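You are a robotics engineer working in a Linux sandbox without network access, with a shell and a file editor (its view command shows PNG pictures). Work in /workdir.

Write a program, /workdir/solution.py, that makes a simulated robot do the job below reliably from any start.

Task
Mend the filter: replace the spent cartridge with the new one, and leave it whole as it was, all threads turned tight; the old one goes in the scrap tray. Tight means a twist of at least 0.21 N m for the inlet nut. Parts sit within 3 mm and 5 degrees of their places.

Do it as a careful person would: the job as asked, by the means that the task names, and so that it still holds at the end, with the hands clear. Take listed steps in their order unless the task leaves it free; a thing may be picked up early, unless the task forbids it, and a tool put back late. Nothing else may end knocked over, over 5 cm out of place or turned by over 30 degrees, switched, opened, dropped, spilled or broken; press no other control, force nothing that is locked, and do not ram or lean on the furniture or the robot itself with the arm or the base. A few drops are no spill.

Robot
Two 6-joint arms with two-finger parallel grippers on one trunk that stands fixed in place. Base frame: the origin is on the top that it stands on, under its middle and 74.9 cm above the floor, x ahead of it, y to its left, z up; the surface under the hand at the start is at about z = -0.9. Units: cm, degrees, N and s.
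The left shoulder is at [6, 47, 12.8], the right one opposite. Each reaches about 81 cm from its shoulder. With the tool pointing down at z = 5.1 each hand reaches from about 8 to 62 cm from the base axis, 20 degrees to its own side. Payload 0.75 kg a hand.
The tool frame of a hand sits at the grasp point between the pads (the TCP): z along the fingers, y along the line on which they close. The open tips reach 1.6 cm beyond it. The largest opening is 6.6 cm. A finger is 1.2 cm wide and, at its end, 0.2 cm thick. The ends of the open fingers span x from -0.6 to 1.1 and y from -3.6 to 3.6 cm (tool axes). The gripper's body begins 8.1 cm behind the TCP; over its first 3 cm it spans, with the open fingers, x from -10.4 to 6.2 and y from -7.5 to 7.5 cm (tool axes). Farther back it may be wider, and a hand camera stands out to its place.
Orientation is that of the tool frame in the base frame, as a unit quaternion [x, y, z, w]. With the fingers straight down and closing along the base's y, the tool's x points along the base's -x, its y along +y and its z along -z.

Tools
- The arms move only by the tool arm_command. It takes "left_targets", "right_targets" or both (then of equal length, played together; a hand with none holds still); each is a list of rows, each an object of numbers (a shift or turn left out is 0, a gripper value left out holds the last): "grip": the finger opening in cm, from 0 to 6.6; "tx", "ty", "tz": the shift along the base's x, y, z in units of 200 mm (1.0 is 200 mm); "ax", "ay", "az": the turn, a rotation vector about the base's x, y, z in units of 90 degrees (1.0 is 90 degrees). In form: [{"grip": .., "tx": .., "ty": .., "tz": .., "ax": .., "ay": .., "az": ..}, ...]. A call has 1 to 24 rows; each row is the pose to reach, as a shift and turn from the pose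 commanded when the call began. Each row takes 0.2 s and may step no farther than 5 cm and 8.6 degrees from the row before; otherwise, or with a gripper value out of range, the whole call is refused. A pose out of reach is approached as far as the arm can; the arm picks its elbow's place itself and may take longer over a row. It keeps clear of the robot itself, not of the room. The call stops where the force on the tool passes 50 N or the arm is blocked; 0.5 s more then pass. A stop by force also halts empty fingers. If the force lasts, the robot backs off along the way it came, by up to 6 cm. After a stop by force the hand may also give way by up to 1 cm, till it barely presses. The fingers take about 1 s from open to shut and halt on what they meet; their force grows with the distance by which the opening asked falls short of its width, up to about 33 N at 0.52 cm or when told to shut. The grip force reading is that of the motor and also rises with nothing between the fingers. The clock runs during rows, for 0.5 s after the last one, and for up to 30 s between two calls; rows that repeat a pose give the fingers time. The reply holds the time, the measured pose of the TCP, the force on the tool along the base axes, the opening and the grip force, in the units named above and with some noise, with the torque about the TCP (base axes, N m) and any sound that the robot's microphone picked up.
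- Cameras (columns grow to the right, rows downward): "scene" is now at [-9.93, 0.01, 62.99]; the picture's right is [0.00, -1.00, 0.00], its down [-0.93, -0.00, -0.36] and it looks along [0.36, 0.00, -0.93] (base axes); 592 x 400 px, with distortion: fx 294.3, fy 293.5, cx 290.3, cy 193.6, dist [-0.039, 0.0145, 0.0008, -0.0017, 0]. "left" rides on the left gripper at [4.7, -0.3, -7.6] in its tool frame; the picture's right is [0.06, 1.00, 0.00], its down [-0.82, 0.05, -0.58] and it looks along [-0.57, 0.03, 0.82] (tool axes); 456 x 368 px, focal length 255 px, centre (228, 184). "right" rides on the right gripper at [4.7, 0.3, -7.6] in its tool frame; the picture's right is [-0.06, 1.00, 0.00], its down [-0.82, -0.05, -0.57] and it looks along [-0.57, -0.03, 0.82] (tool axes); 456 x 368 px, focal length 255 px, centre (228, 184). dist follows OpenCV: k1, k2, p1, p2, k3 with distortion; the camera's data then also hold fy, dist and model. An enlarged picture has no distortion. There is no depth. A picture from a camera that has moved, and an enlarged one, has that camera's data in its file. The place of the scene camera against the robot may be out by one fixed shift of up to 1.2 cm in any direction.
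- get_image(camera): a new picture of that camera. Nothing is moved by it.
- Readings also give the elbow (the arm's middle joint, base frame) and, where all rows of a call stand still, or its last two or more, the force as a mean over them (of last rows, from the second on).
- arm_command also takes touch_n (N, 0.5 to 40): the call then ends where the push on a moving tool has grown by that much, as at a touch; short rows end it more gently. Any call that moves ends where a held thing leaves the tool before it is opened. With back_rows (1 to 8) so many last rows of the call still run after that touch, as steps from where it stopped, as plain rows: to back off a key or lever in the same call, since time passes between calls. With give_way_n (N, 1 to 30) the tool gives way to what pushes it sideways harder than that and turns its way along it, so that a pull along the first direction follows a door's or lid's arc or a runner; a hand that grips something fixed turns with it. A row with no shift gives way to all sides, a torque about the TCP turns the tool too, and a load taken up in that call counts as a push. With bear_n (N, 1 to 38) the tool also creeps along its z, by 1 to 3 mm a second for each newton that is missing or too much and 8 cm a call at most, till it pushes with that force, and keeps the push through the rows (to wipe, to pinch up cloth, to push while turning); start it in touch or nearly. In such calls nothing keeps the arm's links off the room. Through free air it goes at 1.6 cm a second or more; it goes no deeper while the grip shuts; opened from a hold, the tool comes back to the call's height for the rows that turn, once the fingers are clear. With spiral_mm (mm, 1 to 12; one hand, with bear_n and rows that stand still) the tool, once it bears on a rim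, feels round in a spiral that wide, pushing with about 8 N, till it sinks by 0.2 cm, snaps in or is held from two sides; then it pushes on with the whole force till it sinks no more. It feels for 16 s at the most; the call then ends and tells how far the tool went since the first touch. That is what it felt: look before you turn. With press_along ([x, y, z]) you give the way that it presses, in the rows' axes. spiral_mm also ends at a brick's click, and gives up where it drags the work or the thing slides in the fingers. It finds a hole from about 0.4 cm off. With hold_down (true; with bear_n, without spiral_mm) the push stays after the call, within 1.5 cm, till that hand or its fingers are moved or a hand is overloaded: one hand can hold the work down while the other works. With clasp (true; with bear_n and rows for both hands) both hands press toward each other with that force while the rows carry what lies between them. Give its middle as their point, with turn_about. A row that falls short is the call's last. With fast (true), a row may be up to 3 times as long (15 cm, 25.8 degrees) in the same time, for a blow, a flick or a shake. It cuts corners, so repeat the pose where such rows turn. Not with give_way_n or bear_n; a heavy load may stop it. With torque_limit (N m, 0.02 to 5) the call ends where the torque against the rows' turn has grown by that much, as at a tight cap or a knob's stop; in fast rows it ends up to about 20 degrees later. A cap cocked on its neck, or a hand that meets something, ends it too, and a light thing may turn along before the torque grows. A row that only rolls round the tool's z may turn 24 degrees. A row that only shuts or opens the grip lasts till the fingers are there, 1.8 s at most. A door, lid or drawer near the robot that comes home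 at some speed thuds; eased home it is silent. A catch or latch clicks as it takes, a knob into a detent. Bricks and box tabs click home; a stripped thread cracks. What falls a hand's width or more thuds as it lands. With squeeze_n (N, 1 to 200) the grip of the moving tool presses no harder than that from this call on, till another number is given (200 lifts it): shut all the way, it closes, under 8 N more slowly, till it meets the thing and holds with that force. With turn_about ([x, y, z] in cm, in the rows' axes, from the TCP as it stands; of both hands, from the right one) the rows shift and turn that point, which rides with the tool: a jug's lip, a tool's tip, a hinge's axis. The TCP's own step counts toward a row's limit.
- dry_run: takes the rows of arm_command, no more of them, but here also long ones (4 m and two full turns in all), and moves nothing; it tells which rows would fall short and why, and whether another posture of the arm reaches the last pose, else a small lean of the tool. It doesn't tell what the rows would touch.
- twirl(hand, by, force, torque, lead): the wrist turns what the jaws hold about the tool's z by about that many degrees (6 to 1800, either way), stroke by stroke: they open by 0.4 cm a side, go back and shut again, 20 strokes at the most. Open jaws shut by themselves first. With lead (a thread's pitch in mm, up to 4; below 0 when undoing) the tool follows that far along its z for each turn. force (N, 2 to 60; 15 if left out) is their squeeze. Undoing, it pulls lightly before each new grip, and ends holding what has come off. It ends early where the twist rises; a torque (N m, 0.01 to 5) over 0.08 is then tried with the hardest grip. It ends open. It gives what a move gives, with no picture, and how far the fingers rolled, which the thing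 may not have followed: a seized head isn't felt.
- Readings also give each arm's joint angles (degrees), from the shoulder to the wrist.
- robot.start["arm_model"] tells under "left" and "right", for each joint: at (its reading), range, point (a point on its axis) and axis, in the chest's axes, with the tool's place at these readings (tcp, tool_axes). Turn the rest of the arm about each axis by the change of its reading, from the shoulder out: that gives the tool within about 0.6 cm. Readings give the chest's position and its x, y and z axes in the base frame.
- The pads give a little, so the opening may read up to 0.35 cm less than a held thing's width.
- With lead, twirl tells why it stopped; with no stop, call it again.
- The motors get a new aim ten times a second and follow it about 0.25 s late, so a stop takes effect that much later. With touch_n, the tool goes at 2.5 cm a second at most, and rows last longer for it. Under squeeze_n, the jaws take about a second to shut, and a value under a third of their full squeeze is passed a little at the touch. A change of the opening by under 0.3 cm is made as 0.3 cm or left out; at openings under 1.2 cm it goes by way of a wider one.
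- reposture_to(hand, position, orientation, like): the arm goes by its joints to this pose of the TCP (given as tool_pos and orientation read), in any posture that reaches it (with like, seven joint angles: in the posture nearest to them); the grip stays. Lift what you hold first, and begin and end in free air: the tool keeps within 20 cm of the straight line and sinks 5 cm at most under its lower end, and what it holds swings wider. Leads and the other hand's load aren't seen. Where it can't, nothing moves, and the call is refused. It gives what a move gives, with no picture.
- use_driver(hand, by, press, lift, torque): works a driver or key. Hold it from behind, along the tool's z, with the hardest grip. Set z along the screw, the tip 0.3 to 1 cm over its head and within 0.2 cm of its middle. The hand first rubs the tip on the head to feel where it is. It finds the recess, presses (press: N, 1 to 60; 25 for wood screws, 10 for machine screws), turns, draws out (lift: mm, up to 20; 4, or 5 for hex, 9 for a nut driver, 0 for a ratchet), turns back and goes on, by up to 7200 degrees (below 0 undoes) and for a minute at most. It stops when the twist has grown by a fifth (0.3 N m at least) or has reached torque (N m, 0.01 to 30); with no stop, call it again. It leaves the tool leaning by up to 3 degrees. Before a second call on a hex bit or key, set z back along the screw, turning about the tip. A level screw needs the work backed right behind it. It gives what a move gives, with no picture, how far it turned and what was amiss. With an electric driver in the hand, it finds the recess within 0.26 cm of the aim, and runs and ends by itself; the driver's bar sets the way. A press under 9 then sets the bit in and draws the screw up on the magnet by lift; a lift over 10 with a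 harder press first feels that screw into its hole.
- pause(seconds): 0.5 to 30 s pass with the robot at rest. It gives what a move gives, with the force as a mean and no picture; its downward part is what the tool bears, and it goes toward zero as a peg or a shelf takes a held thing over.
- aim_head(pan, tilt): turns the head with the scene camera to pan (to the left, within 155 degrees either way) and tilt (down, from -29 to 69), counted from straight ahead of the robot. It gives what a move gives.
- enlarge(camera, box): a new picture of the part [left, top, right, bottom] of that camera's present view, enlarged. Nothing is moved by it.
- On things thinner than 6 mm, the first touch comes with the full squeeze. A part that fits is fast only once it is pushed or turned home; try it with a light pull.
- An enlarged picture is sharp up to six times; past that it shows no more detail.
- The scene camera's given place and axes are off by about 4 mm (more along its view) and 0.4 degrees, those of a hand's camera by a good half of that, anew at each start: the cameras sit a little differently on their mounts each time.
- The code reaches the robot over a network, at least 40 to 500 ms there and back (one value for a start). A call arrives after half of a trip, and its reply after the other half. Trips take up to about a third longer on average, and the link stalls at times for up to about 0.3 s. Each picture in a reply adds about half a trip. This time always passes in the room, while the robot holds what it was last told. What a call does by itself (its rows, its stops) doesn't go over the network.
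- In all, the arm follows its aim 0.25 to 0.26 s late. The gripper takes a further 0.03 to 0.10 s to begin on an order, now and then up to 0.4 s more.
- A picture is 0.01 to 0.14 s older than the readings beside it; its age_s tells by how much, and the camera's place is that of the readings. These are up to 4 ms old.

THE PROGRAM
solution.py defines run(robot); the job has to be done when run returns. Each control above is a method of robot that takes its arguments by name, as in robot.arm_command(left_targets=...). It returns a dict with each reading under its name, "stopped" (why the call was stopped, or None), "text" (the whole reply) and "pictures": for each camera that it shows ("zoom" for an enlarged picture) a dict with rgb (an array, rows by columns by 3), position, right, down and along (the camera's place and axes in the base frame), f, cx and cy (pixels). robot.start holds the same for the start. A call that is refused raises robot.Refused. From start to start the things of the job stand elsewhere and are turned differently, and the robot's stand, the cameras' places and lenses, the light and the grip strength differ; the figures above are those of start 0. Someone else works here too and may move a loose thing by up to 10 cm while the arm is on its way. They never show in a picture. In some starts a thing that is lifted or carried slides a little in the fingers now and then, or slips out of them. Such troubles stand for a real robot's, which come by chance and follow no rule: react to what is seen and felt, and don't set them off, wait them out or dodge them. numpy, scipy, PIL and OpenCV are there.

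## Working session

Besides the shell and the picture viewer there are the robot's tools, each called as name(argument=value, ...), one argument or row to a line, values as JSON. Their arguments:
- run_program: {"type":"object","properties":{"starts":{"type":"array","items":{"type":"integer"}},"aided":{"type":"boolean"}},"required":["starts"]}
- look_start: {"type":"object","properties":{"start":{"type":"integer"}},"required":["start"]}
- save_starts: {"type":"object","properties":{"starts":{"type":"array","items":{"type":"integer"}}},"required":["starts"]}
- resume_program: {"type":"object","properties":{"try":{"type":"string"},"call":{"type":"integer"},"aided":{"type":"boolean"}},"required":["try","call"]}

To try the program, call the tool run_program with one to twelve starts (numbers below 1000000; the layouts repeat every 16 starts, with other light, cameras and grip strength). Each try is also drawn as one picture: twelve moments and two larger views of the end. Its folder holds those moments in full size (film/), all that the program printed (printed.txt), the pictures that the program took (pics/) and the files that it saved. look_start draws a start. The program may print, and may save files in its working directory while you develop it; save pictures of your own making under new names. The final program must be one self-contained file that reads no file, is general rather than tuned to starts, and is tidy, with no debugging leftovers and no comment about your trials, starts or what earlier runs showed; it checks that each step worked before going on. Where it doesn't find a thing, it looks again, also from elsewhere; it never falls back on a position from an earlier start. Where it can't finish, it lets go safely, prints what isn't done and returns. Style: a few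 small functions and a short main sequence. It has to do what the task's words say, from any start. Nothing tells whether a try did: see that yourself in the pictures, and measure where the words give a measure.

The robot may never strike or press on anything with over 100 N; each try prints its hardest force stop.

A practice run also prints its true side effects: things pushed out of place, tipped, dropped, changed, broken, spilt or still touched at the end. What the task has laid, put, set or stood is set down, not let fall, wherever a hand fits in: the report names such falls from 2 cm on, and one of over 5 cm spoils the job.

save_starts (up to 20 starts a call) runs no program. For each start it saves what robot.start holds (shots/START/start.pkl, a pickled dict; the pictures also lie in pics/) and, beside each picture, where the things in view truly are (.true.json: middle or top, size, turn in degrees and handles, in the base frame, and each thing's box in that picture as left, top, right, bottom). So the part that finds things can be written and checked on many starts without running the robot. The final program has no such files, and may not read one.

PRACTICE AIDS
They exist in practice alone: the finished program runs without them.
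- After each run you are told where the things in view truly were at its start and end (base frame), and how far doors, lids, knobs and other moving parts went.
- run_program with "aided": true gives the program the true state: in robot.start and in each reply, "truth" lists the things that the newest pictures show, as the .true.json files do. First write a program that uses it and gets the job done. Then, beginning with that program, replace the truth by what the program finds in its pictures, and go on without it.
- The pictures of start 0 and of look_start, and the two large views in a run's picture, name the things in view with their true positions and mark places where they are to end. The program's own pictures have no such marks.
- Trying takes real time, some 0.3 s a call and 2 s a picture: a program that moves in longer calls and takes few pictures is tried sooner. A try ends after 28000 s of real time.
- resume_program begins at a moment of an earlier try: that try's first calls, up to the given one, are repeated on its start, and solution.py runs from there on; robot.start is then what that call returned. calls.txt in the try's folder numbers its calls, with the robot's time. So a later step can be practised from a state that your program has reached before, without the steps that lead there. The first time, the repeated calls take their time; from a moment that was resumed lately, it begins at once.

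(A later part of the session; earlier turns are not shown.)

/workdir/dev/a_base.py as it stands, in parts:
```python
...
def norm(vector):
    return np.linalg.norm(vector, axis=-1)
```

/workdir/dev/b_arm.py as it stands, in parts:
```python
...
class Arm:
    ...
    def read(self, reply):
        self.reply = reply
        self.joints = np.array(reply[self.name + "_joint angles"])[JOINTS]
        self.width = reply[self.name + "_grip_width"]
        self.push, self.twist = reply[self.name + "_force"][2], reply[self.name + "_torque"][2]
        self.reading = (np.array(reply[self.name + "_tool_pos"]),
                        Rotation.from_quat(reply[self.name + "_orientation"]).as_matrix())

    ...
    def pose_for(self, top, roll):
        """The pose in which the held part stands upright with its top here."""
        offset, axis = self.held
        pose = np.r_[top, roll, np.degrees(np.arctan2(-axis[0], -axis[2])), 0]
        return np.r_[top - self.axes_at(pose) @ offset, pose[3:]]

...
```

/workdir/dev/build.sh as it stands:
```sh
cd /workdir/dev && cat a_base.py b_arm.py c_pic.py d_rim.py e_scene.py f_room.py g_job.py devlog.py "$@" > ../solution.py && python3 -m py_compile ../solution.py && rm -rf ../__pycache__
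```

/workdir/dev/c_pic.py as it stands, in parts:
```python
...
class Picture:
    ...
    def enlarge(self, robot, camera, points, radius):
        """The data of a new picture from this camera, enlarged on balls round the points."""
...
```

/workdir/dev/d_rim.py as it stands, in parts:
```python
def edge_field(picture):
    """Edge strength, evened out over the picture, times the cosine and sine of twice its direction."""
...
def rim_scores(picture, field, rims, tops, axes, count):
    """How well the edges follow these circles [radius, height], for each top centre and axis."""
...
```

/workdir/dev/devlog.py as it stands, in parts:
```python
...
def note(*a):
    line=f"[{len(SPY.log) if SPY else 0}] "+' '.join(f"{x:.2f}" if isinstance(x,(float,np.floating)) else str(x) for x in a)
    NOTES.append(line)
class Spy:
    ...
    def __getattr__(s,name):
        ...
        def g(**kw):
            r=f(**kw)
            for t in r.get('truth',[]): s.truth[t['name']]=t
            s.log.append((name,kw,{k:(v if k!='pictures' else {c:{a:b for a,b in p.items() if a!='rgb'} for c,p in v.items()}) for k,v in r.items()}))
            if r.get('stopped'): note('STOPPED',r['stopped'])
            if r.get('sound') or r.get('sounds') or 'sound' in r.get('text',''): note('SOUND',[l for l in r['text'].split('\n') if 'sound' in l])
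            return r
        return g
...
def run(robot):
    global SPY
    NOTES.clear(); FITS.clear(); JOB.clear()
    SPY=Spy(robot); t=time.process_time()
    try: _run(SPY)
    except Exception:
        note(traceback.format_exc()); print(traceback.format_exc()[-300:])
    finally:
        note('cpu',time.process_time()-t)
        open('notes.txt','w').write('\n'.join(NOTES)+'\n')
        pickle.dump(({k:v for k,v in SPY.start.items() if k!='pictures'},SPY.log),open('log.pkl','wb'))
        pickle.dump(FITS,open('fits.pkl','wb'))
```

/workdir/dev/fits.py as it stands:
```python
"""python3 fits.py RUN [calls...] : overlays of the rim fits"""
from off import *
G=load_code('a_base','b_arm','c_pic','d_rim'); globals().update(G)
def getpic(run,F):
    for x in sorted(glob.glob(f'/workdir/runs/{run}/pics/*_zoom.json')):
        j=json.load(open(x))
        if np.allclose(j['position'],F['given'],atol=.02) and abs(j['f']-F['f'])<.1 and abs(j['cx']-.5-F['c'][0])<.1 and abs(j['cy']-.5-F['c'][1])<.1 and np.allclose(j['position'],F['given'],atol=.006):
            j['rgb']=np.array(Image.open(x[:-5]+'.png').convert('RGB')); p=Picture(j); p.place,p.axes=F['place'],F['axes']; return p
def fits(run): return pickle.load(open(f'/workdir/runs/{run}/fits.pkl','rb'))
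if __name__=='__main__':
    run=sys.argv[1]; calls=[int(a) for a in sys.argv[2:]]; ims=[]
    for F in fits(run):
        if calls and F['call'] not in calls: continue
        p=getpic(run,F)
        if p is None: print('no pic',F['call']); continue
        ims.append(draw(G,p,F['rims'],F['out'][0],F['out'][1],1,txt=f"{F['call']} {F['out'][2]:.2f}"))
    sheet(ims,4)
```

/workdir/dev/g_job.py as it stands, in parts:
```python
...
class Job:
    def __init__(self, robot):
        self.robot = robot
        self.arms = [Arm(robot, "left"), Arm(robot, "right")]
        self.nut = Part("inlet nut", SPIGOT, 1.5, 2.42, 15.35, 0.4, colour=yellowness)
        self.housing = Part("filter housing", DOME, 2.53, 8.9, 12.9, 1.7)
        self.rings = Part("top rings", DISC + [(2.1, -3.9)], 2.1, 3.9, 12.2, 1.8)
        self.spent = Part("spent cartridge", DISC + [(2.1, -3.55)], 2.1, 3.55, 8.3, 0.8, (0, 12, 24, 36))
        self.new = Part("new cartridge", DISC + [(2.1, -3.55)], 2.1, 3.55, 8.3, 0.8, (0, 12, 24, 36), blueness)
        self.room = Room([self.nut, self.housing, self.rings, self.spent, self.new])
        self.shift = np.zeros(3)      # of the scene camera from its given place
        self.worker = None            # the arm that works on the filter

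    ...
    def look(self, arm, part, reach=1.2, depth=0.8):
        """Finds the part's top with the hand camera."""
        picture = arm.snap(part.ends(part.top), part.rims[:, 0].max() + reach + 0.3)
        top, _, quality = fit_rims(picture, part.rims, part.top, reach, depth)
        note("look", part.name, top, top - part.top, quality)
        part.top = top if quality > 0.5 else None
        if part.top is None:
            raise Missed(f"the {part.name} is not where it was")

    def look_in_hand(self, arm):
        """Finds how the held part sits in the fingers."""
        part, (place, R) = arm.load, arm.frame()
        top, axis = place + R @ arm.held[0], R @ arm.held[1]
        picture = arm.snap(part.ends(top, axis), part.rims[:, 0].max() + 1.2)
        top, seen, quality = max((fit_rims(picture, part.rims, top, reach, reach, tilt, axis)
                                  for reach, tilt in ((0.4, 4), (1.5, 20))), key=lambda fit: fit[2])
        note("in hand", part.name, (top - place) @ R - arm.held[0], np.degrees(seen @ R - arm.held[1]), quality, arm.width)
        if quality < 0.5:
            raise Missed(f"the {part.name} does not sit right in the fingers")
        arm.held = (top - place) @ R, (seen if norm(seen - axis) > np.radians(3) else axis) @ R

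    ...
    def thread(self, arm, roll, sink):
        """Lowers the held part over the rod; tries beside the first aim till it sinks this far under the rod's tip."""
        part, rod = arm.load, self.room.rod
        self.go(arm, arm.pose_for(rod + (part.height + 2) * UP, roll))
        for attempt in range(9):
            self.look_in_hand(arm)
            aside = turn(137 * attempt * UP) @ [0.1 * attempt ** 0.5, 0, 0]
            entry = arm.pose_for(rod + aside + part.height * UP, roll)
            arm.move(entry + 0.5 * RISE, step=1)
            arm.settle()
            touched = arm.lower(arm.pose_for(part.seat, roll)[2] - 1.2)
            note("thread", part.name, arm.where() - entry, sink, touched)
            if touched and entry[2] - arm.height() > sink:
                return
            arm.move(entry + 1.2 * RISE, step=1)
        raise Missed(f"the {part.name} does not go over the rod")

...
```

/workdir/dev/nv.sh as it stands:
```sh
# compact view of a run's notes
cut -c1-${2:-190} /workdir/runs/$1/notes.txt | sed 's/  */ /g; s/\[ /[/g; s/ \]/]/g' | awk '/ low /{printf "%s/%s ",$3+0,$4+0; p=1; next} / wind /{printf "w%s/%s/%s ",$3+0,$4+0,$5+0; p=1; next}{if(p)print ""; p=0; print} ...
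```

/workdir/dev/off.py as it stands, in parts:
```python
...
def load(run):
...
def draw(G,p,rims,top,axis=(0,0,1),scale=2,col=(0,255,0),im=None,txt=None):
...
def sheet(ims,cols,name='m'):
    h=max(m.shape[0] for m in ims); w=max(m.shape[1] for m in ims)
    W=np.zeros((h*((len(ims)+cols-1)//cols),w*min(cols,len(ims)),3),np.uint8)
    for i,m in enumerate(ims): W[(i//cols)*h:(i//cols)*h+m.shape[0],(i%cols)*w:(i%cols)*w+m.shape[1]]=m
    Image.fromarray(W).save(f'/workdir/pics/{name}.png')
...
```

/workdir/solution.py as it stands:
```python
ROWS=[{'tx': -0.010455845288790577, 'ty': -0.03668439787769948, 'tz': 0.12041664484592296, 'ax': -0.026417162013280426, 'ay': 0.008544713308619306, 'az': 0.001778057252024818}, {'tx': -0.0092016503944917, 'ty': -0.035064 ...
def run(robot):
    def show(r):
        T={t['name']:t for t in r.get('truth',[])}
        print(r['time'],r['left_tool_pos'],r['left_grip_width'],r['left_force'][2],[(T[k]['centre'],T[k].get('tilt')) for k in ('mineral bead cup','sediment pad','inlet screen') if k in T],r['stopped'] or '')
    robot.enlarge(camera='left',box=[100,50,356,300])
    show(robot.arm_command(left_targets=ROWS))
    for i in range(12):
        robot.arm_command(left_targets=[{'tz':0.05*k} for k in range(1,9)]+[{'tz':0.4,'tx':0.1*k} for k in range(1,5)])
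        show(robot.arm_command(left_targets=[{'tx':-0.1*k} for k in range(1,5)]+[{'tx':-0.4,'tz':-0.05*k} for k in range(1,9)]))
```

resume_program(
  try="021_start0",
  call=277,
  aided=true,
)

```text
start 0: the program ran to its end; ended at 520 s after 26 calls; force stops 0; side effects: sf beads is still touched; sf pad is still touched; picture: runs/023_start0/film.png
truly, at the start (base frame, cm): new cartridge middle [9.6, -3.0, 0.9], turned 155.0 degrees; filter housing middle [9.9, 11.0, 7.5], turned -100.0 degrees; inlet nut middle [9.9, 11.0, 13.3], turned -94.0 degrees; scrap top [1.1, -23.0, -0.5], turned -100.0 degrees
truly, at the end (base frame, cm): outlet screen middle [10.0, 11.0, 3.5], turned -100.0 degrees; new cartridge middle [9.9, 11.1, 5.7], turned -128.0 degrees; mineral bead cup middle [-5.9, 13.7, 6.3], turned -125.0 degrees; sediment pad middle [-5.9, 13.6, 7.8], turned -125.0 degrees; inlet screen middle [-5.9, 13.6, 8.8], turned -125.0 degrees; filter housing middle [8.5, 26.0, 3.6], turned -100.0 degrees; spent cartridge middle [1.0, -22.3, 1.3], turned -114.0 degrees; scrap top [1.1, -23.0, -0.5], turned -100.0 degrees; scrap tray middle [1.1, -23.0, 0.9], turned -100.0 degrees; leaflet middle [32.3, -2.2, 13.2], turned -84.0 degrees
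448.2 [-6.08, 13.45, 6.45] 3.97 -6.4 [([-5.7, 14.1, 5.1], 0), ([-5.7, 14.1, 6.6], 0), ([-5.7, 14.1, 7.6], 0)] 
454.2 [-6.2, 13.03, 8.12] 3.97 3.4 [([-5.9, 13.6, 6.8], 3), ([-5.8, 13.6, 8.3], 3), ([-5.8, 13.7, 9.3], 3)] 
460.2 [-6.17, 13.08, 8.08] 3.97 2.1 [([-5.9, 13.6, 6.7], 2), ([-5.8, 13.7, 8.2], 2), ([-5.8, 13.7, 9.2], 2)] 
466.2 [-6.21, 13.01, 8.23] 3.97 2.6 [([-5.9, 13.6, 6.9], 2), ([-5.8, 13.6, 8.3], 2), ([-5.8, 13.7, 9.4], 2)] 
472.3 [-6.26, 13.02, 8.09] 3.97 3.2 [([-5.9, 13.6, 6.7], 2), ([-5.9, 13.6, 8.2], 2), ([-5.9, 13.7, 9.2], 2)] 
478.3 [-6.14, 13.08, 8.05] 3.97 3.0 [([-5.8, 13.6, 6.7], 2), ([-5.8, 13.7, 8.2], 2), ([-5.7, 13.7, 9.2], 2)] 
484.3 [-6.22, 13.05, 8.18] 3.97 2.2 [([-5.9, 13.6, 6.5], 1), ([-5.9, 13.6, 8.0], 1), ([-5.9, 13.6, 9.0], 1)] 
490.3 [-6.18, 13.1, 8.04] 3.97 3.5 [([-5.9, 13.7, 6.4], 1), ([-5.8, 13.7, 7.8], 1), ([-5.9, 13.6, 8.9], 1)] 
496.3 [-6.21, 13.11, 8.02] 3.97 3.5 [([-5.9, 13.7, 6.3], 1), ([-5.9, 13.6, 7.8], 1), ([-5.9, 13.6, 8.8], 1)] 
502.4 [-6.31, 13.05, 8.12] 3.97 4.1 [([-6.0, 13.6, 6.4], 1), ([-6.0, 13.6, 7.9], 1), ([-6.0, 13.6, 8.9], 1)] 
508.4 [-6.23, 13.06, 8.09] 3.97 3.8 [([-5.9, 13.6, 6.4], 1), ([-5.9, 13.6, 7.9], 1), ([-5.9, 13.6, 8.9], 1)] 
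514.4 [-6.15, 12.99, 8.05] 3.97 2.8 [([-5.8, 13.6, 6.2], 3), ([-5.8, 13.5, 7.6], 3), ([-5.9, 13.4, 8.7], 3)] 
520.4 [-6.23, 13.15, 8.18] 3.97 3.5 [([-5.9, 13.7, 6.3], 3), ([-5.9, 13.6, 7.8], 3), ([-5.9, 13.6, 8.8], 3)]
```

```bash
cd /workdir; python3 - <<'E'
s=open('solution.py').read()
s=s[:s.index('def run')]+'''
def run(robot):
    last=[None]
    def show(r,i):
        T={t['name']:t for t in r.get('truth',[])}
        rel=[round(T[k]['centre'][2]-r['left_tool_pos'][2],2) for k in ('mineral bead cup','sediment pad','inlet screen') if k in T]
        tilt=[T[k].get('tilt') for k in ('mineral bead cup','sediment pad','inlet screen') if k in T]
        if last[0] is None or r['stopped'] or max(abs(a-b) for a,b in zip(rel,last[0]))>0.14:
            print(i,r['time'],r['left_grip_width'],rel,tilt,r['stopped'] or '',[l for l in r['text'].split('\\n') if 'sound' in l or 'hear' in l]); last[0]=rel
        return r['left_grip_width']>1
    robot.enlarge(camera='left',box=[100,50,356,300])
    robot.pause(seconds=3)
    show(robot.arm_command(left_targets=ROWS),0)
    for i in range(100):
        if not show(robot.arm_command(left_targets=[{'tz':0.05*k} for k in range(1,9)]+[{'tz':0.4,'tx':0.1*k} for k in range(1,5)]),i): break
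        if not show(robot.arm_command(left_targets=[{'tx':-0.1*k} for k in range(1,5)]+[{'tx':-0.4,'tz':-0.05*k} for k in range(1,9)]),i+.5): break
    robot.pause(seconds=2)
'''
open('solution.py','w').write(s)
E
```

```text
(no output)
```

resume_program(
  try="021_start0",
  call=277,
  aided=true,
)

```text
start 0: the program ran to its end; ended at 1057 s after 204 calls; force stops 0; side effects: sf pad is still touched; picture: runs/024_start0/film.png
truly, at the start (base frame, cm): new cartridge middle [9.6, -3.0, 0.9], turned 155.0 degrees; filter housing middle [9.9, 11.0, 7.5], turned -100.0 degrees; inlet nut middle [9.9, 11.0, 13.3], turned -94.0 degrees; scrap top [1.1, -23.0, -0.5], turned -100.0 degrees
truly, at the end (base frame, cm): outlet screen middle [10.0, 11.0, 3.5], turned -100.0 degrees; new cartridge middle [9.9, 11.1, 5.7], turned -128.0 degrees; mineral bead cup middle [0.8, 16.1, 1.2], turned -155.0 degrees; sediment pad middle [-6.0, 13.4, 8.0], turned -125.0 degrees; inlet screen middle [-6.1, 13.3, 9.0], turned -125.0 degrees; filter housing middle [8.5, 26.0, 3.6], turned -100.0 degrees; spent cartridge middle [1.0, -22.3, 1.3], turned -114.0 degrees; scrap top [1.1, -23.0, -0.5], turned -100.0 degrees; scrap tray middle [1.1, -23.0, 0.9], turned -100.0 degrees; leaflet middle [32.3, -2.2, 13.2], turned -84.0 degrees
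2] [90, 9, 9]  []
76 912.7 3.75 [-13.82, -0.02, 0.98] [90, 9, 9]  []
76.5 915.7 3.75 [-6.93, -0.13, 0.87] [90, 9, 9]  []
77 918.7 3.75 [-13.71, -0.11, 0.99] [90, 9, 9]  []
77.5 921.7 3.75 [-6.96, -0.16, 0.94] [90, 9, 9]  []
78 924.8 3.75 [-13.78, -0.08, 0.92] [90, 9, 9]  []
78.5 927.8 3.75 [-7.0, -0.1, 0.9] [90, 9, 9]  []
79 930.8 3.75 [-13.77, -0.07, 0.93] [90, 9, 9]  []
79.5 933.8 3.75 [-6.86, -0.16, 0.94] [90, 9, 9]  []
80 936.8 3.75 [-13.75, -0.05, 0.95] [90, 9, 9]  []
80.5 939.8 3.75 [-6.93, -0.13, 0.87] [90, 9, 9]  []
81 942.9 3.75 [-13.84, -0.04, 0.96] [90, 9, 9]  []
81.5 945.9 3.75 [-7.04, -0.14, 0.86] [90, 9, 9]  []
82 948.9 3.75 [-13.81, -0.11, 0.99] [90, 9, 9]  []
82.5 951.9 3.75 [-6.95, -0.15, 0.85] [90, 9, 9]  []
83 954.9 3.75 [-13.97, -0.07, 0.93] [90, 9, 9]  []
83.5 957.9 3.75 [-6.9, -0.1, 0.9] [90, 9, 9]  []
84 960.9 3.72 [-13.68, -0.08, 0.92] [90, 9, 9]  []
84.5 963.9 3.72 [-6.95, -0.15, 0.85] [90, 9, 9]  []
85 967.0 3.72 [-13.84, -0.04, 0.96] [90, 9, 9]  []
85.5 970.0 3.72 [-6.94, -0.14, 0.86] [90, 9, 9]  []
86 973.0 3.72 [-13.65, -0.05, 0.95] [90, 9, 9]  []
86.5 976.0 3.72 [-6.89, -0.09, 0.91] [90, 9, 9]  []
87 979.0 3.72 [-13.79, -0.09, 0.91] [90, 9, 9]  []
87.5 982.0 3.72 [-6.99, -0.09, 0.91] [90, 9, 9]  []
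88 985.0 3.72 [-13.69, -0.09, 0.91] [90, 9, 9]  []
88.5 988.0 3.72 [-6.9, -0.1, 0.9] [90, 9, 9]  []
89 991.1 3.72 [-13.88, -0.08, 0.92] [90, 9, 9]  []
89.5 994.1 3.72 [-6.82, -0.12, 0.88] [90, 9, 9]  []
90 997.1 3.72 [-13.87, -0.07, 0.93] [90, 9, 9]  []
90.5 1000.1 3.72 [-6.98, -0.18, 0.92] [90, 9, 9]  []
91 1003.1 3.72 [-13.77, -0.07, 0.93] [90, 9, 9]  []
91.5 1006.1 3.72 [-6.84, -0.14, 0.86] [90, 9, 9]  []
92 1009.1 3.72 [-13.89, -0.09, 0.91] [90, 9, 9]  []
92.5 1012.1 3.72 [-6.85, -0.15, 0.85] [90, 9, 9]  []
93 1015.1 3.72 [-13.75, -0.05, 0.95] [90, 9, 9]  []
93.5 1018.2 3.72 [-6.88, -0.08, 0.92] [90, 9, 9]  []
94 1021.2 3.72 [-13.85, -0.05, 0.95] [90, 9, 9]  []
94.5 1024.2 3.72 [-6.86, -0.16, 0.84] [90, 9, 9]  []
95 1027.2 3.72 [-13.73, -0.03, 0.97] [90, 9, 9]  []
95.5 1030.2 3.72 [-6.85, -0.05, 0.95] [90, 9, 9]  []
96 1033.2 3.72 [-13.75, -0.05, 0.95] [90, 9, 9]  []
96.5 1036.2 3.72 [-6.95, -0.15, 0.95] [90, 9, 9]  []
97 1039.2 3.72 [-13.88, -0.08, 0.92] [90, 9, 9]  []
97.5 1042.2 3.72 [-6.91, -0.11, 0.89] [90, 9, 9]  []
98 1045.3 3.72 [-13.73, -0.03, 0.97] [90, 9, 9]  []
98.5 1048.3 3.72 [-6.89, -0.09, 0.91] [90, 9, 9]  []
99 1051.3 3.72 [-13.79, -0.09, 0.91] [90, 9, 9]  []
99.5 1054.3 3.72 [-6.94, -0.14, 0.86] [90, 9, 9]  []
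```

```bash
cd /workdir; python3 - <<'E'
import re
L=open('runs/024_start0/printed.txt').read().split('\n')
last=None
for l in L:
    m=re.match(r'(\S+) (\S+) (\S+) \[(.*?)\] \[(.*?)\](.*)',l)
    if not m: continue
    rel=eval('['+m[4]+']'); key=(round(rel[1],1),m[5],m[3])
    if last is None or abs(rel[1]-last[0])>.14 or m[5]!=last[1] and abs(eval('['+m[5]+']')[1]-eval('['+last[1]+']')[1])>1 or m[6].strip()!='[]': print(l[:200]); last=(rel[1],m[5])
E
```

```text
0 451.8 3.97 [-1.6, -0.1, 1.0] [2, 2, 2]  []
2.5 469.9 3.97 [-1.6, -0.1, 0.9] [0, 0, 0]  []
3.5 475.9 3.97 [-1.82, -0.32, 0.68] [3, 3, 3]  []
12.5 530.1 3.97 [-2.09, -0.49, 0.51] [6, 5, 5]  []
26.5 614.4 3.97 [-2.61, -0.61, 0.39] [11, 7, 7]  []
42.5 710.8 3.91 [-6.79, -0.49, 0.51] [90, 6, 6]  ['heard: thud']
47 737.8 3.88 [-13.91, -0.31, 0.69] [90, 6, 6]  []
50.5 758.9 3.88 [-6.96, -0.46, 0.64] [90, 5, 5]  []
60 816.2 3.75 [-13.73, -0.03, 0.97] [90, 9, 9]  []
65.5 849.4 3.75 [-6.88, -0.18, 0.92] [90, 9, 9]  []
76 912.7 3.75 [-13.82, -0.02, 0.98] [90, 9, 9]  []
90.5 1000.1 3.72 [-6.98, -0.18, 0.92] [90, 9, 9]  []
95 1027.2 3.72 [-13.73, -0.03, 0.97] [90, 9, 9]  []
```

```bash
cd /workdir/dev; python3 - <<'E'
s=open('b_arm.py').read()
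s=s.replace("pose = np.r_[top, roll, np.degrees(np.arctan2(-axis[0], -axis[2])), 0]","pose = np.r_[top, roll, np.degrees([np.arcsin(-axis[0]), np.arctan2(-axis[1], -axis[2])])]")
open('b_arm.py','w').write(s)
s=open('g_job.py').read()
s=s.replace("arm.held = (top - place) @ R, (seen if norm(seen - axis) > np.radians(3) else axis) @ R","arm.held = (top - place) @ R, seen @ R")
s=s.replace("quality > 0.5 else","quality > 0.4 else").replace("if quality < 0.5:","if quality < 0.4:")
s=s.replace("15.35, 0.4, colour","15.35, 0.25, colour")
s=s.replace("quality, arm.width)","quality, rim_scores(picture, edge_field(picture), part.rims[-1:], top[None], seen[None], 72), arm.width)")
s=s.replace("for attempt in range(9):","for attempt in range(6):")
open('g_job.py','w').write(s)
s=open('devlog.py').read()
s=s.replace("print(traceback.format_exc()[-300:])","print(traceback.format_exc().strip().split('\\n')[-1][-200:])")
s=s.replace("""            if r.get('sound') or r.get('sounds') or 'sound' in r.get('text',''): note('SOUND',[l for l in r['text'].split('\\n') if 'sound' in l])""","""            if 'heard' in r.get('text',''): note('SOUND',[l for l in r['text'].split('\\n') if 'heard' in l])""")
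open('devlog.py','w').write(s)
E
sh build.sh; grep -n heard devlog.py
```

```text
20:            if 'heard' in r.get('text',''): note('SOUND',[l for l in r['text'].split('\n') if 'heard' in l])
```

run_program(
  starts=[32,33,34,35,36,37],
  aided=true,
)

```text
start 32: the program ran to its end; ended at 623 s after 419 calls; force stops 0; side effects: sf bell is still touched; picture: runs/025_start32/film.png
truly, at the start (base frame, cm): new cartridge middle [9.6, -3.0, 0.9], turned 155.0 degrees; filter housing middle [9.9, 11.0, 7.5], turned -100.0 degrees; inlet nut middle [9.9, 11.0, 13.3], turned -94.0 degrees; scrap top [1.1, -23.0, -0.5], turned -100.0 degrees
truly, at the end (base frame, cm): outlet screen middle [10.0, 11.0, 3.5], turned -100.0 degrees; new cartridge middle [9.9, 11.1, 5.7], turned -128.0 degrees; mineral bead cup middle [9.9, 11.0, 8.4], turned -100.0 degrees; sediment pad middle [9.9, 11.0, 9.9], turned -100.0 degrees; inlet screen middle [9.9, 11.0, 10.9], turned -100.0 degrees; filter housing middle [10.0, 10.9, 18.5], turned -102.0 degrees; inlet nut middle [-1.4, 22.2, 0.3], turned 89.0 degrees; spent cartridge middle [1.1, -22.7, 1.3], turned -114.0 degrees; scrap top [1.2, -22.8, -0.5], turned -100.0 degrees; leaflet middle [32.3, -2.2, 13.2], turned -84.0 degrees; scrap tray middle [1.2, -22.8, 0.9], turned -100.0 degrees
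<run_path>.Missed: the filter housing does not go over the rod

start 33: the program ran to its end; ended at 818 s after 464 calls; force stops 0; side effects: none; picture: runs/025_start33/film.png
truly, at the start (base frame, cm): new cartridge middle [8.6, -9.6, 1.2], turned -152.0 degrees; filter housing middle [17.4, 9.0, 7.8], turned -94.0 degrees; inlet nut middle [17.4, 9.0, 13.7], turned 126.0 degrees; scrap top [12.1, -25.8, -0.2], turned -94.0 degrees; leaflet middle [44.8, 6.5, 13.4], turned -114.0 degrees; scrap tray middle [12.1, -25.8, 1.1], turned -94.0 degrees
truly, at the end (base frame, cm): filter housing middle [17.3, 8.9, 7.8], turned -95.0 degrees; inlet nut middle [17.4, 9.0, 13.4], turned -160.0 degrees; spent cartridge middle [12.0, -25.4, 1.6], turned -98.0 degrees; scrap top [12.1, -25.7, -0.2], turned -94.0 degrees; scrap tray middle [12.1, -25.7, 1.1], turned -94.0 degrees
done

start 34: the program ran to its end; ended at 52 s after 33 calls; force stops 0; side effects: none; picture: runs/025_start34/film.png
truly, at the start (base frame, cm): new cartridge middle [9.3, -7.4, 1.3], turned -179.0 degrees; filter housing middle [12.4, 10.3, 8.2], turned -90.0 degrees; inlet nut middle [12.4, 10.3, 14.2], turned -90.0 degrees; scrap top [9.2, -24.6, -0.2], turned -90.0 degrees; leaflet middle [33.6, 14.0, 13.4], turned -75.0 degrees; scrap tray middle [9.2, -24.6, 1.2], turned -90.0 degrees
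truly, at the end (base frame, cm): new cartridge middle [9.3, -7.4, 1.3], turned -179.0 degrees; filter housing middle [12.4, 10.3, 8.2], turned -90.0 degrees; inlet nut middle [12.4, 10.3, 14.2], turned -90.0 degrees; scrap top [9.2, -24.6, -0.2], turned -90.0 degrees; leaflet middle [33.6, 14.0, 13.4], turned -75.0 degrees; scrap tray middle [9.2, -24.6, 1.2], turned -90.0 degrees
<run_path>.Missed: the views of the inlet nut do not agree

start 35: the program ran to its end; ended at 888 s after 519 calls; force stops 0; side effects: none; picture: runs/025_start35/film.png
truly, at the start (base frame, cm): new cartridge middle [16.7, -8.2, 1.0], turned 142.0 degrees; filter housing middle [14.4, 8.7, 7.7], turned -99.0 degrees; inlet nut middle [14.4, 8.7, 13.5], turned 56.0 degrees; scrap top [5.8, -25.4, -0.5], turned -99.0 degrees; leaflet middle [44.2, 17.0, 11.6], turned -104.0 degrees; scrap tray middle [5.8, -25.4, 0.8], turned -99.0 degrees
truly, at the end (base frame, cm): filter housing middle [14.5, 8.7, 7.7], turned -105.0 degrees; inlet nut middle [14.4, 8.7, 13.4], turned 110.0 degrees; spent cartridge middle [6.0, -25.3, 1.3], turned -89.0 degrees; scrap top [5.8, -25.2, -0.5], turned -99.0 degrees; leaflet middle [44.2, 17.0, 11.6], turned -104.0 degrees; scrap tray middle [5.8, -25.2, 0.8], turned -99.0 degrees
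done

start 36: the program ran to its end; ended at 536 s after 331 calls; force stops 0; side effects: none; picture: runs/025_start36/film.png
truly, at the start (base frame, cm): new cartridge middle [8.3, -9.4, 1.8], turned 59.0 degrees; filter housing middle [10.7, 9.0, 8.7], turned -96.0 degrees; inlet nut middle [10.7, 9.0, 14.9], turned -139.0 degrees; scrap top [4.3, -25.5, 0.4], turned -96.0 degrees; leaflet middle [35.3, -0.8, 13.3], turned -84.0 degrees; scrap tray middle [4.3, -25.5, 1.8], turned -96.0 degrees
truly, at the end (base frame, cm): outlet screen middle [10.7, 9.0, 4.5], turned -96.0 degrees; new cartridge middle [10.7, 8.9, 6.8], turned 63.0 degrees; mineral bead cup middle [10.7, 9.1, 9.6], turned -96.0 degrees; sediment pad middle [10.7, 9.1, 11.2], turned -96.0 degrees; inlet screen middle [10.7, 9.1, 12.2], turned -96.0 degrees; inlet nut middle [3.7, 23.6, 1.2], turned 9.0 degrees; spent cartridge middle [4.5, -24.9, 2.2], turned -87.0 degrees; scrap top [4.3, -25.4, 0.4], turned -96.0 degrees; scrap tray middle [4.3, -25.4, 1.8], turned -96.0 degrees; leaflet middle [35.3, -0.8, 13.3], turned -84.0 degrees
<run_path>.Missed: the filter housing is not where it was

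start 37: the program ran to its end; ended at 811 s after 512 calls; force stops 0; side effects: none; picture: runs/025_start37/film.png
truly, at the start (base frame, cm): new cartridge middle [27.8, 7.3, 0.9], turned -83.0 degrees; filter housing middle [19.8, 11.9, 7.6], turned -93.0 degrees; inlet nut middle [19.8, 11.9, 13.7], turned 64.0 degrees; scrap top [15.2, -22.9, -0.6], turned -93.0 degrees; leaflet middle [43.9, -2.3, 11.5], turned -89.0 degrees; scrap tray middle [15.2, -22.9, 0.7], turned -93.0 degrees
truly, at the end (base frame, cm): new cartridge middle [19.8, 11.9, 5.8], turned -121.0 degrees; filter housing middle [19.7, 12.0, 7.6], turned -94.0 degrees; inlet nut middle [19.8, 11.9, 13.5], turned -46.0 degrees; spent cartridge middle [14.4, -22.6, 1.3], turned -127.0 degrees; scrap top [15.2, -22.8, -0.6], turned -93.0 degrees; scrap tray middle [15.2, -22.8, 0.7], turned -93.0 degrees
done
```

```bash
cd /workdir/dev; cat > nq.sh <<'E'
# notes without the step lists
grep -v -e ' low ' -e ' route ' -e ' wind ' /workdir/runs/$1/notes.txt | cut -c1-${2:-170} | sed 's/  */ /g; s/\[ /[/g; s/ \]/]/g'
E
sh nv.sh 025_start32 | grep -A40 'plan filter housing' | tail -32 | cut -c1-330; echo ======; sh nq.sh 025_start34 260 | head -12; echo =====; sh nq.sh 025_start36 | tail -22 | head -8; grep -h -e SOUND -e STOPPED -e MISSED -e tight -e cpu ../runs/025_*/notes.txt | cut -c1-200
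```

```text
2/0.13 0.8/0.05 3.4/-0.06 2.3/0.15 2/0.17 4.9/0.13 2.9/0.19 11.2/0.29 
[351] thread filter housing [-0.17 -0.05 -1.61 0.2 0.11 -0.01] 9.36 True
[353] in hand filter housing [0.08 0.02 -0.06] [0.08 -0.38 0.] 1.03 [0.6] 5.02
1.9/-0.07 2.4/-0.25 2.7/-0.14 3.4/-0.29 3.2/-0.21 3/-0.11 11.3/0.06 
[364] thread filter housing [-0.11 -0.02 -1.54 0.05 0.2 -0.06] 9.36 True
[366] in hand filter housing [-0.02 -0.02 0.03] [0.09 0.38 -0.] 1.08 [1.06] 5.02
3.1/0.02 2.2/-0.24 3/-0.24 2.1/-0.18 2.4/-0.01 2.4/0.03 8.8/0.03 
[378] thread filter housing [0.19 0.04 -1.57 -0.18 0.14 0.16] 9.36 True
[380] in hand filter housing [0.01 0.02 -0.07] [-0.96 -0.25 0.01] 1.03 [0.5] 5.02
3/-0.09 2.5/-0.03 2.9/0.04 4/0.13 2/0.06 3/0.04 2.9/-0.05 2.8/0.1 3.5/0.1 3.2/0.13 2.9/0.11 3.3/0.04 3.1/0.02 9.7/0.18 
[400] thread filter housing [0.16 0.03 -3.52 -0.07 0.23 -0.02] 9.36 True
[402] in hand filter housing [-0. 0.01 -0.02] [-0.27 -0.28 0.01] 1.13 [0.74] 5.02
2.7/-0.01 2.1/0.02 3.1/-0.02 3/0.08 2.1/0.09 3.1/0 4.7/0.18 14.2/0.42 
[418] thread filter housing [-0.09 -0.12 -1.48 -0.15 0.6 0.4] 9.36 True
[419] MISSED the filter housing does not go over the rod
[419] Traceback (most recent call last):
 File "solution.py", line 1012, in run
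 try: _run(SPY)
 ~~~~^^^^^
 File "solution.py", line 965, in run
 job.bring(part, goal)
 ~~~~~~~~~^^^^^^^^^^^^
 File "solution.py", line 947, in bring
 self.fit(arm, put[3])
 ~~~~~~~~^^^^^^^^^^^^^
 File "solution.py", line 854, in fit
 self.thread(arm, roll, self.room.rod[2] + part.height - part.seat[2] - 0.6)
 ~~~~~~~~~~~^^^^^^^^^^^^^^^^^^^^^^^^^^^^^^^^^^^^^^^^^^^^^^^^^^^^^^^^^^^^^^^^
 File "solution.py", line 844, in thread
 raise Missed(f"the {part.name} does not go over the rod")
<run_path>.Missed: the filter housing does not go over the rod

======
[8] spot inlet nut [11.91 10.94 15.73] 1.15
[9] spot new cartridge [8.81 -6.38 3.28] 1.34
[9] chart 1.03 [0. 0. 0.] -0.50 [8.81 -6.38 3.28] [8.75 -23.22 -0.1]
[9] views 1070 3.00
[11] look inlet nut [13.5 10.85 16.1] [1.39 -0.19 0.79] 1.16
[11] views 1058 3.00
[33] calibrate left [0.08 -3.29 2.39 3.16 -1.65 -0.64 0.3 0.54 -0.35 0.42 0.23 0.13 12.25 10.7 16.68 1.08] 
 [2.7 1.13 15.44 24.36 22.82 1.42 17.54 13.27 1.79 24.66 1.13] [1.21 1.23 0.68 1.07 0.56 0.18 0.16 0.92 1.27 1.22 0.67]
[33] Traceback (most recent call last):
 File "solution.py", line 1012, in run
 try: _run(SPY)
 ~~~~^^^^^
=====
[329] seated top rings [0. 0.05 -0.02]
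[329] plan filter housing [6.81 0.05] left [-4.12 15.98 7.42 -15. 0. 0.] [10.93 9.11 11.43 0. 0. 0.] True
[331] look filter housing [-4.61 17.04 9.73] [-0.49 1.07 0.62] 0.04
[331] MISSED the filter housing is not where it was
[331] Traceback (most recent call last):
 File "solution.py", line 1012, in run
 try: _run(SPY)
 ~~~~^^^^^
[419] MISSED the filter housing does not go over the rod
[419] cpu 22.83
[439] STOPPED stopped in row 13 (left hand): the torque grew by the amount asked; the commanded pose is now the measured one
[457] tight [0.43 0.37 0.28 0.39 0.58]
[464] cpu 26.17
[33] cpu 5.33
[496] STOPPED stopped in row 6 (left hand): the torque grew by the amount asked; the commanded pose is now the measured one
[512] tight [0.3  0.43 0.51]
[519] cpu 28.08
[331] MISSED the filter housing is not where it was
[331] cpu 23.98
[495] STOPPED stopped in row 14 (left hand): the torque grew by the amount asked; the commanded pose is now the measured one
[505] tight [0.67]
[512] cpu 25.19
```

```bash
cd /workdir/dev; sh nq.sh 025_start32 | grep -A7 'seated top'; python3 fits.py 025_start32 353 366 380 402; cp ../pics/m.png ../pics/m1.png; python3 - <<'E'
from fits import *
run='025_start34'; ims=[]
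for F in fits(run)[3:14]:
    p=getpic(run,F)
    im=draw(G,p,F['rims'],F['out'][0],F['out'][1],1,txt=f"{F['call']} {F['out'][2]:.2f}")
    ims.append(draw(G,p,F['rims'][:1],F['top'],scale=1,col=(255,0,0),im=im))
sheet(ims,4,'m2')
E
```

```text
[308] seated top rings [-0. -0.06 0.]
[308] plan filter housing [7.14 0.] left [8.05 25.94 6.35 0. 0. 0.] [9.41 10.78 10.38 0. 0. 0.] True
[310] look filter housing [8.08 25.96 8.05] [0.03 0.02 0.] 1.49
[312] grasp filter housing [0.01 -0.13 0.11 0.12 -0.17 0.1] 5.02 5.04
[314] in hand filter housing [0.11 -0. -0.24] [0.68 0.32 0.01] 1.22 [1.81] 5.02
[316] in hand filter housing [0. -0.02 0.05] [-1.1 -0.68 -0.] 1.12 [0.71] 5.02
[331] thread filter housing [0.06 -0.04 -2.5 0.12 -0.08 0.13] 9.36 True
[333] in hand filter housing [-0.1 0.01 0.03] [-0.04 0.42 -0.] 0.99 [1.08] 5.02
```

View /workdir/pics/m1.png

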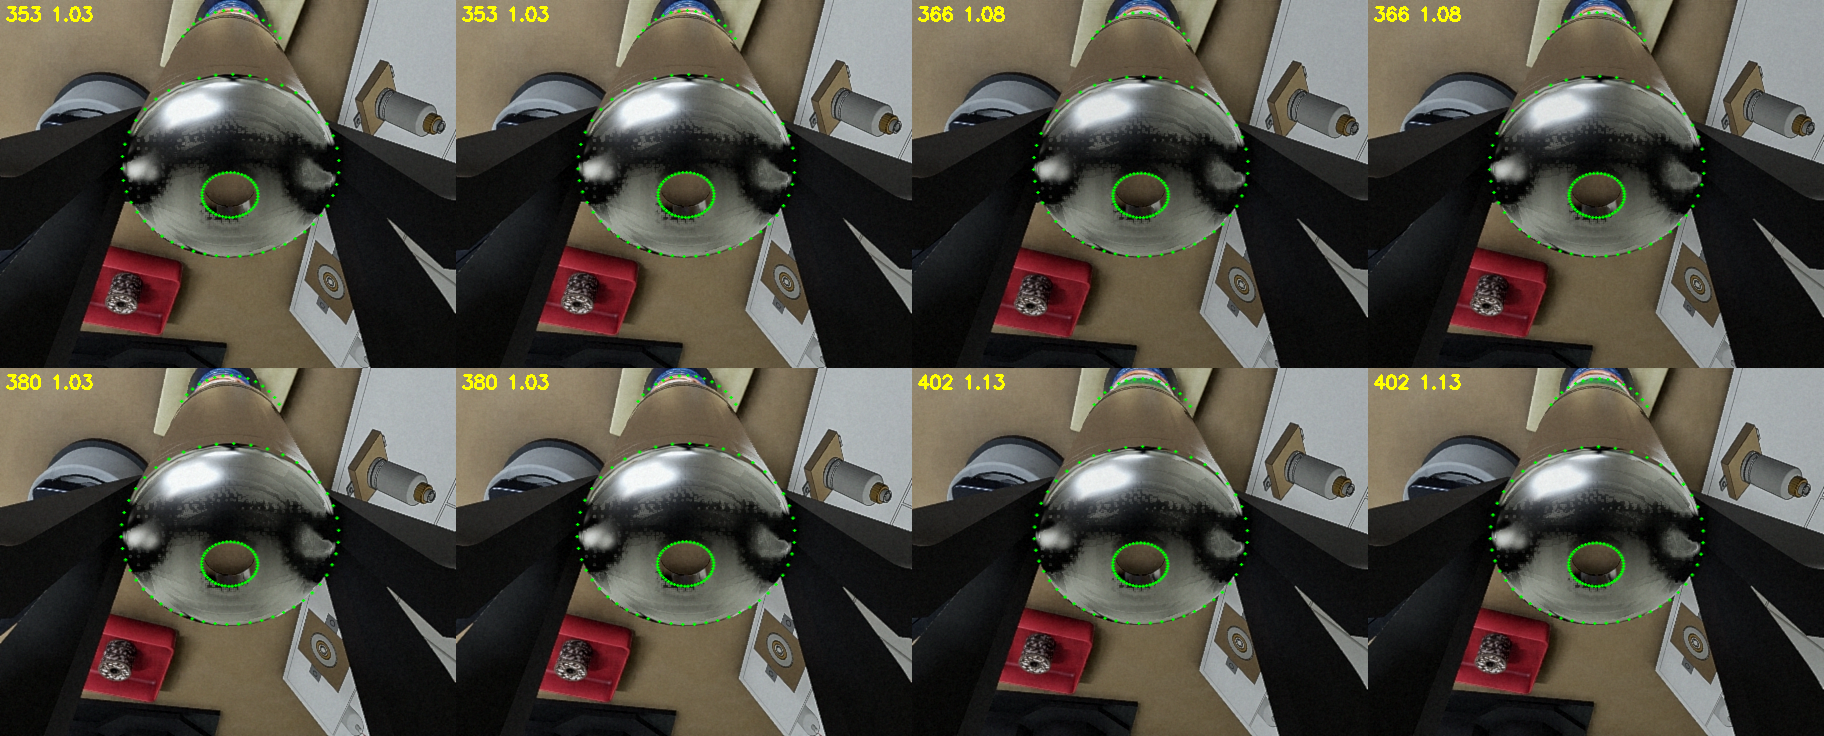

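View /workdir/pics/m2.png

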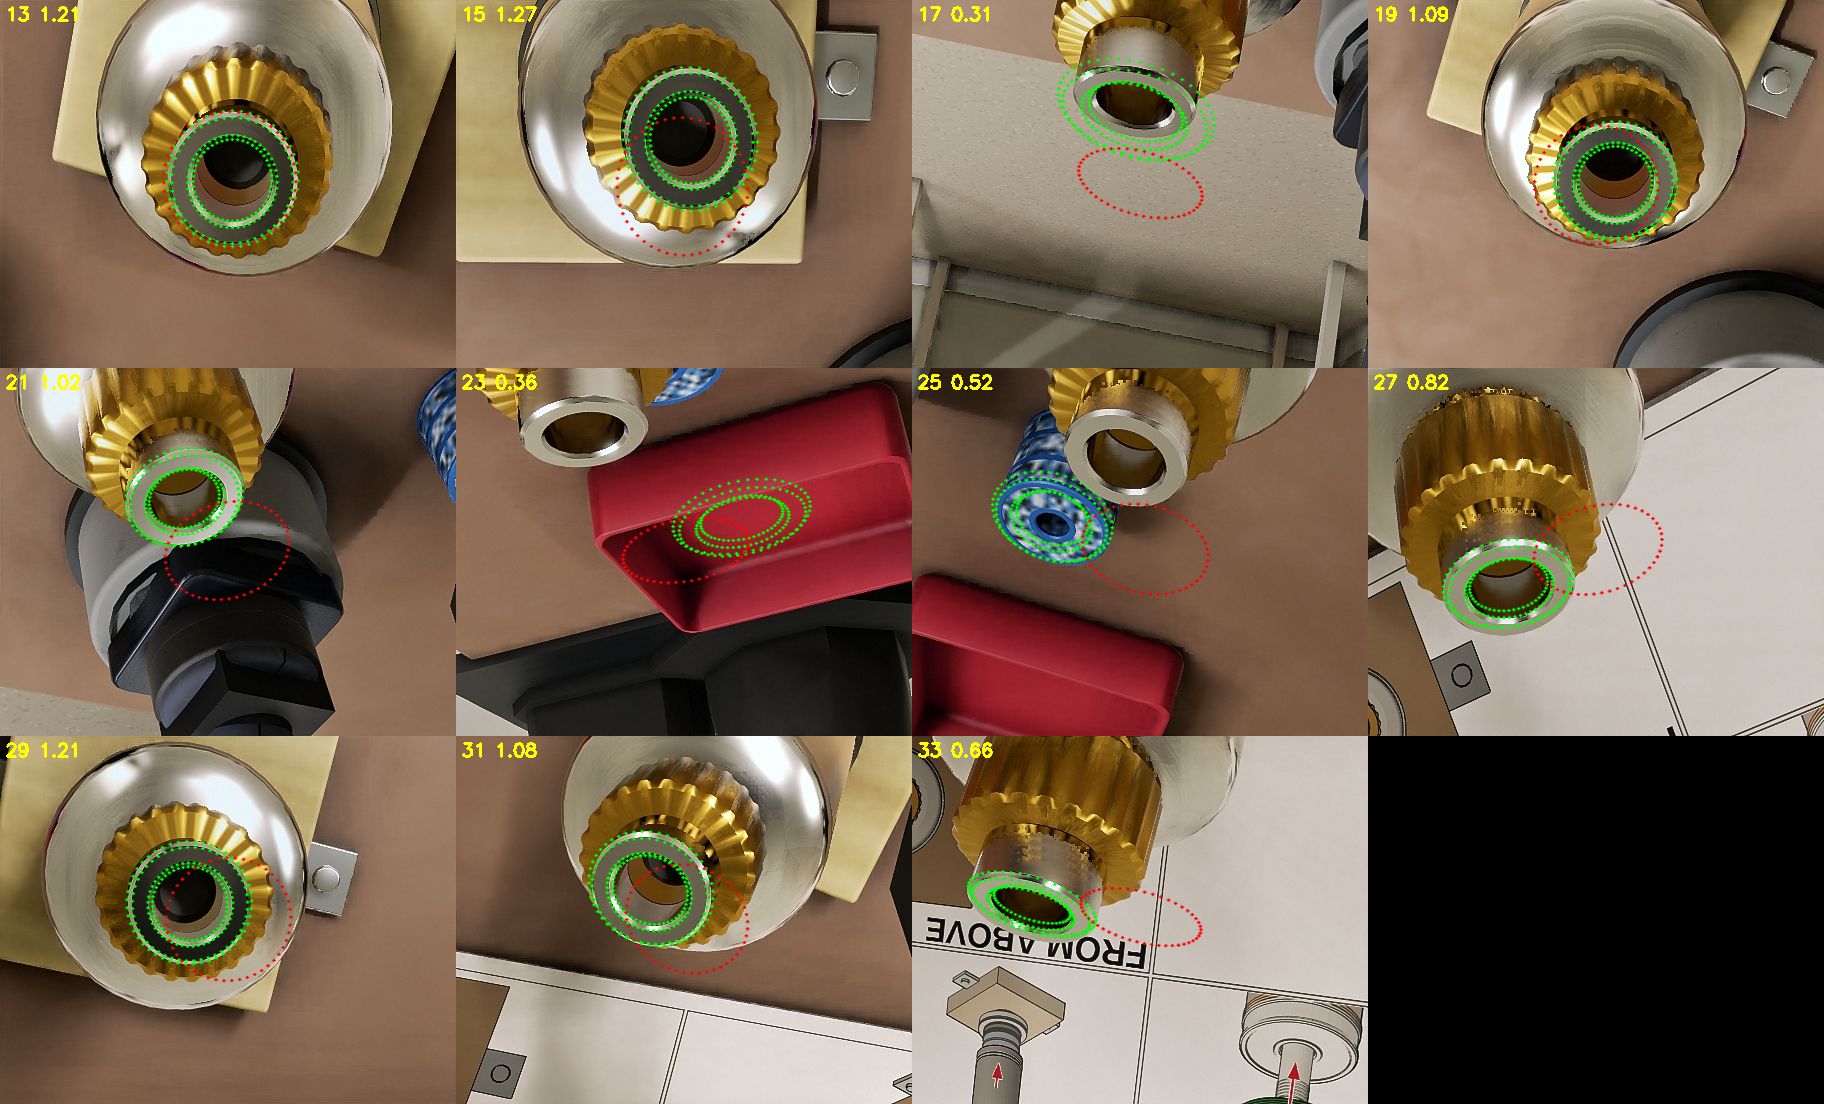

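```bash
cd /workdir/dev; python3 - <<'E'
from off import *
for run in ('025_start36','025_start33','025_start35','025_start37','025_start32'):
    start,log=pickle.load(open(f'/workdir/runs/{run}/log.pkl','rb'))
    last={}
    print(run)
    for i,(n,kw,r) in enumerate(log):
        for t in r.get('truth',[]):
            c=np.array(t.get('centre') or t['top']); k=t['name']
            if k in last and np.linalg.norm(c-last[k][0])>1.5 and abs(c[2]-last[k][0][2])<.3 and c[2]<6:
                print('  ',k,'call',last[k][1],'->',i+1,last[k][0],c,t.get('tilt'))
            last[k]=(c,i+1)
E
sh nq.sh 025_start36 | grep -e plan -e housing
```

```text
025_start36
   filter housing call 329 -> 330 [-4.4 15.8  4.6] [-5.9 24.4  4.6] 0
025_start33
025_start35
025_start37
025_start32
[32] plan inlet nut [1.64] left [10.93 9.11 15.73 0. 0. 0.] [4. 24. 2.22 0. 0. 0.] True
[135] plan filter housing [1.71] left [10.93 9.11 11.72 0. 0. 0.] [-4. 16. 7.54 0. 0. 0.] True
[137] look filter housing [10.97 9.07 13.13] [0.04 -0.04 -0.29] 1.08
[139] grasp filter housing [-0.06 0.03 -0.15 -0.02 -0.47 0.21] 5.25 5.29
[141] in hand filter housing [0.1 -0.16 -0.27] [0.25 -0.17 0.] 1.41 [1.07] 5.25
[143] in hand filter housing [-0.02 0.01 0.05] [-0.28 0.04 -0.] 1.35 [1.49] 5.25
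[150] down filter housing [-0.07 -0.02 -0.15 -0.04 0.42 0.22]
[154] look filter housing [-4.12 15.98 9.12] [-0.06 -0.01 0.03] 1.44
[154] plan top rings [1.77] left [10.93 9.11 10.89 0. 0. 0.] [14. 26. 2.22 0. 0. 0.] True
[176] plan spent cartridge [9.36 inf 12.05 2.73] right [10.93 9.11 7.82 0. 12. 0.] [4.64 -25.33 3.25 0. 12. 0.] True
[230] plan new cartridge [9.25 1.34 9.59] left [8.53 -9.29 2.85 0. 0. 0.] [10.93 9.11 7.82 0. 0. 0.] True
[285] plan top rings [6.78 0.01] left [14.01 26. 2.04 0. 0. 0.] [10.93 9.11 10.68 0. 0. 0.] True
[329] plan filter housing [6.81 0.05] left [-4.12 15.98 7.42 -15. 0. 0.] [10.93 9.11 11.43 0. 0. 0.] True
[331] look filter housing [-4.61 17.04 9.73] [-0.49 1.07 0.62] 0.04
[331] MISSED the filter housing is not where it was
<run_path>.Missed: the filter housing is not where it was
```

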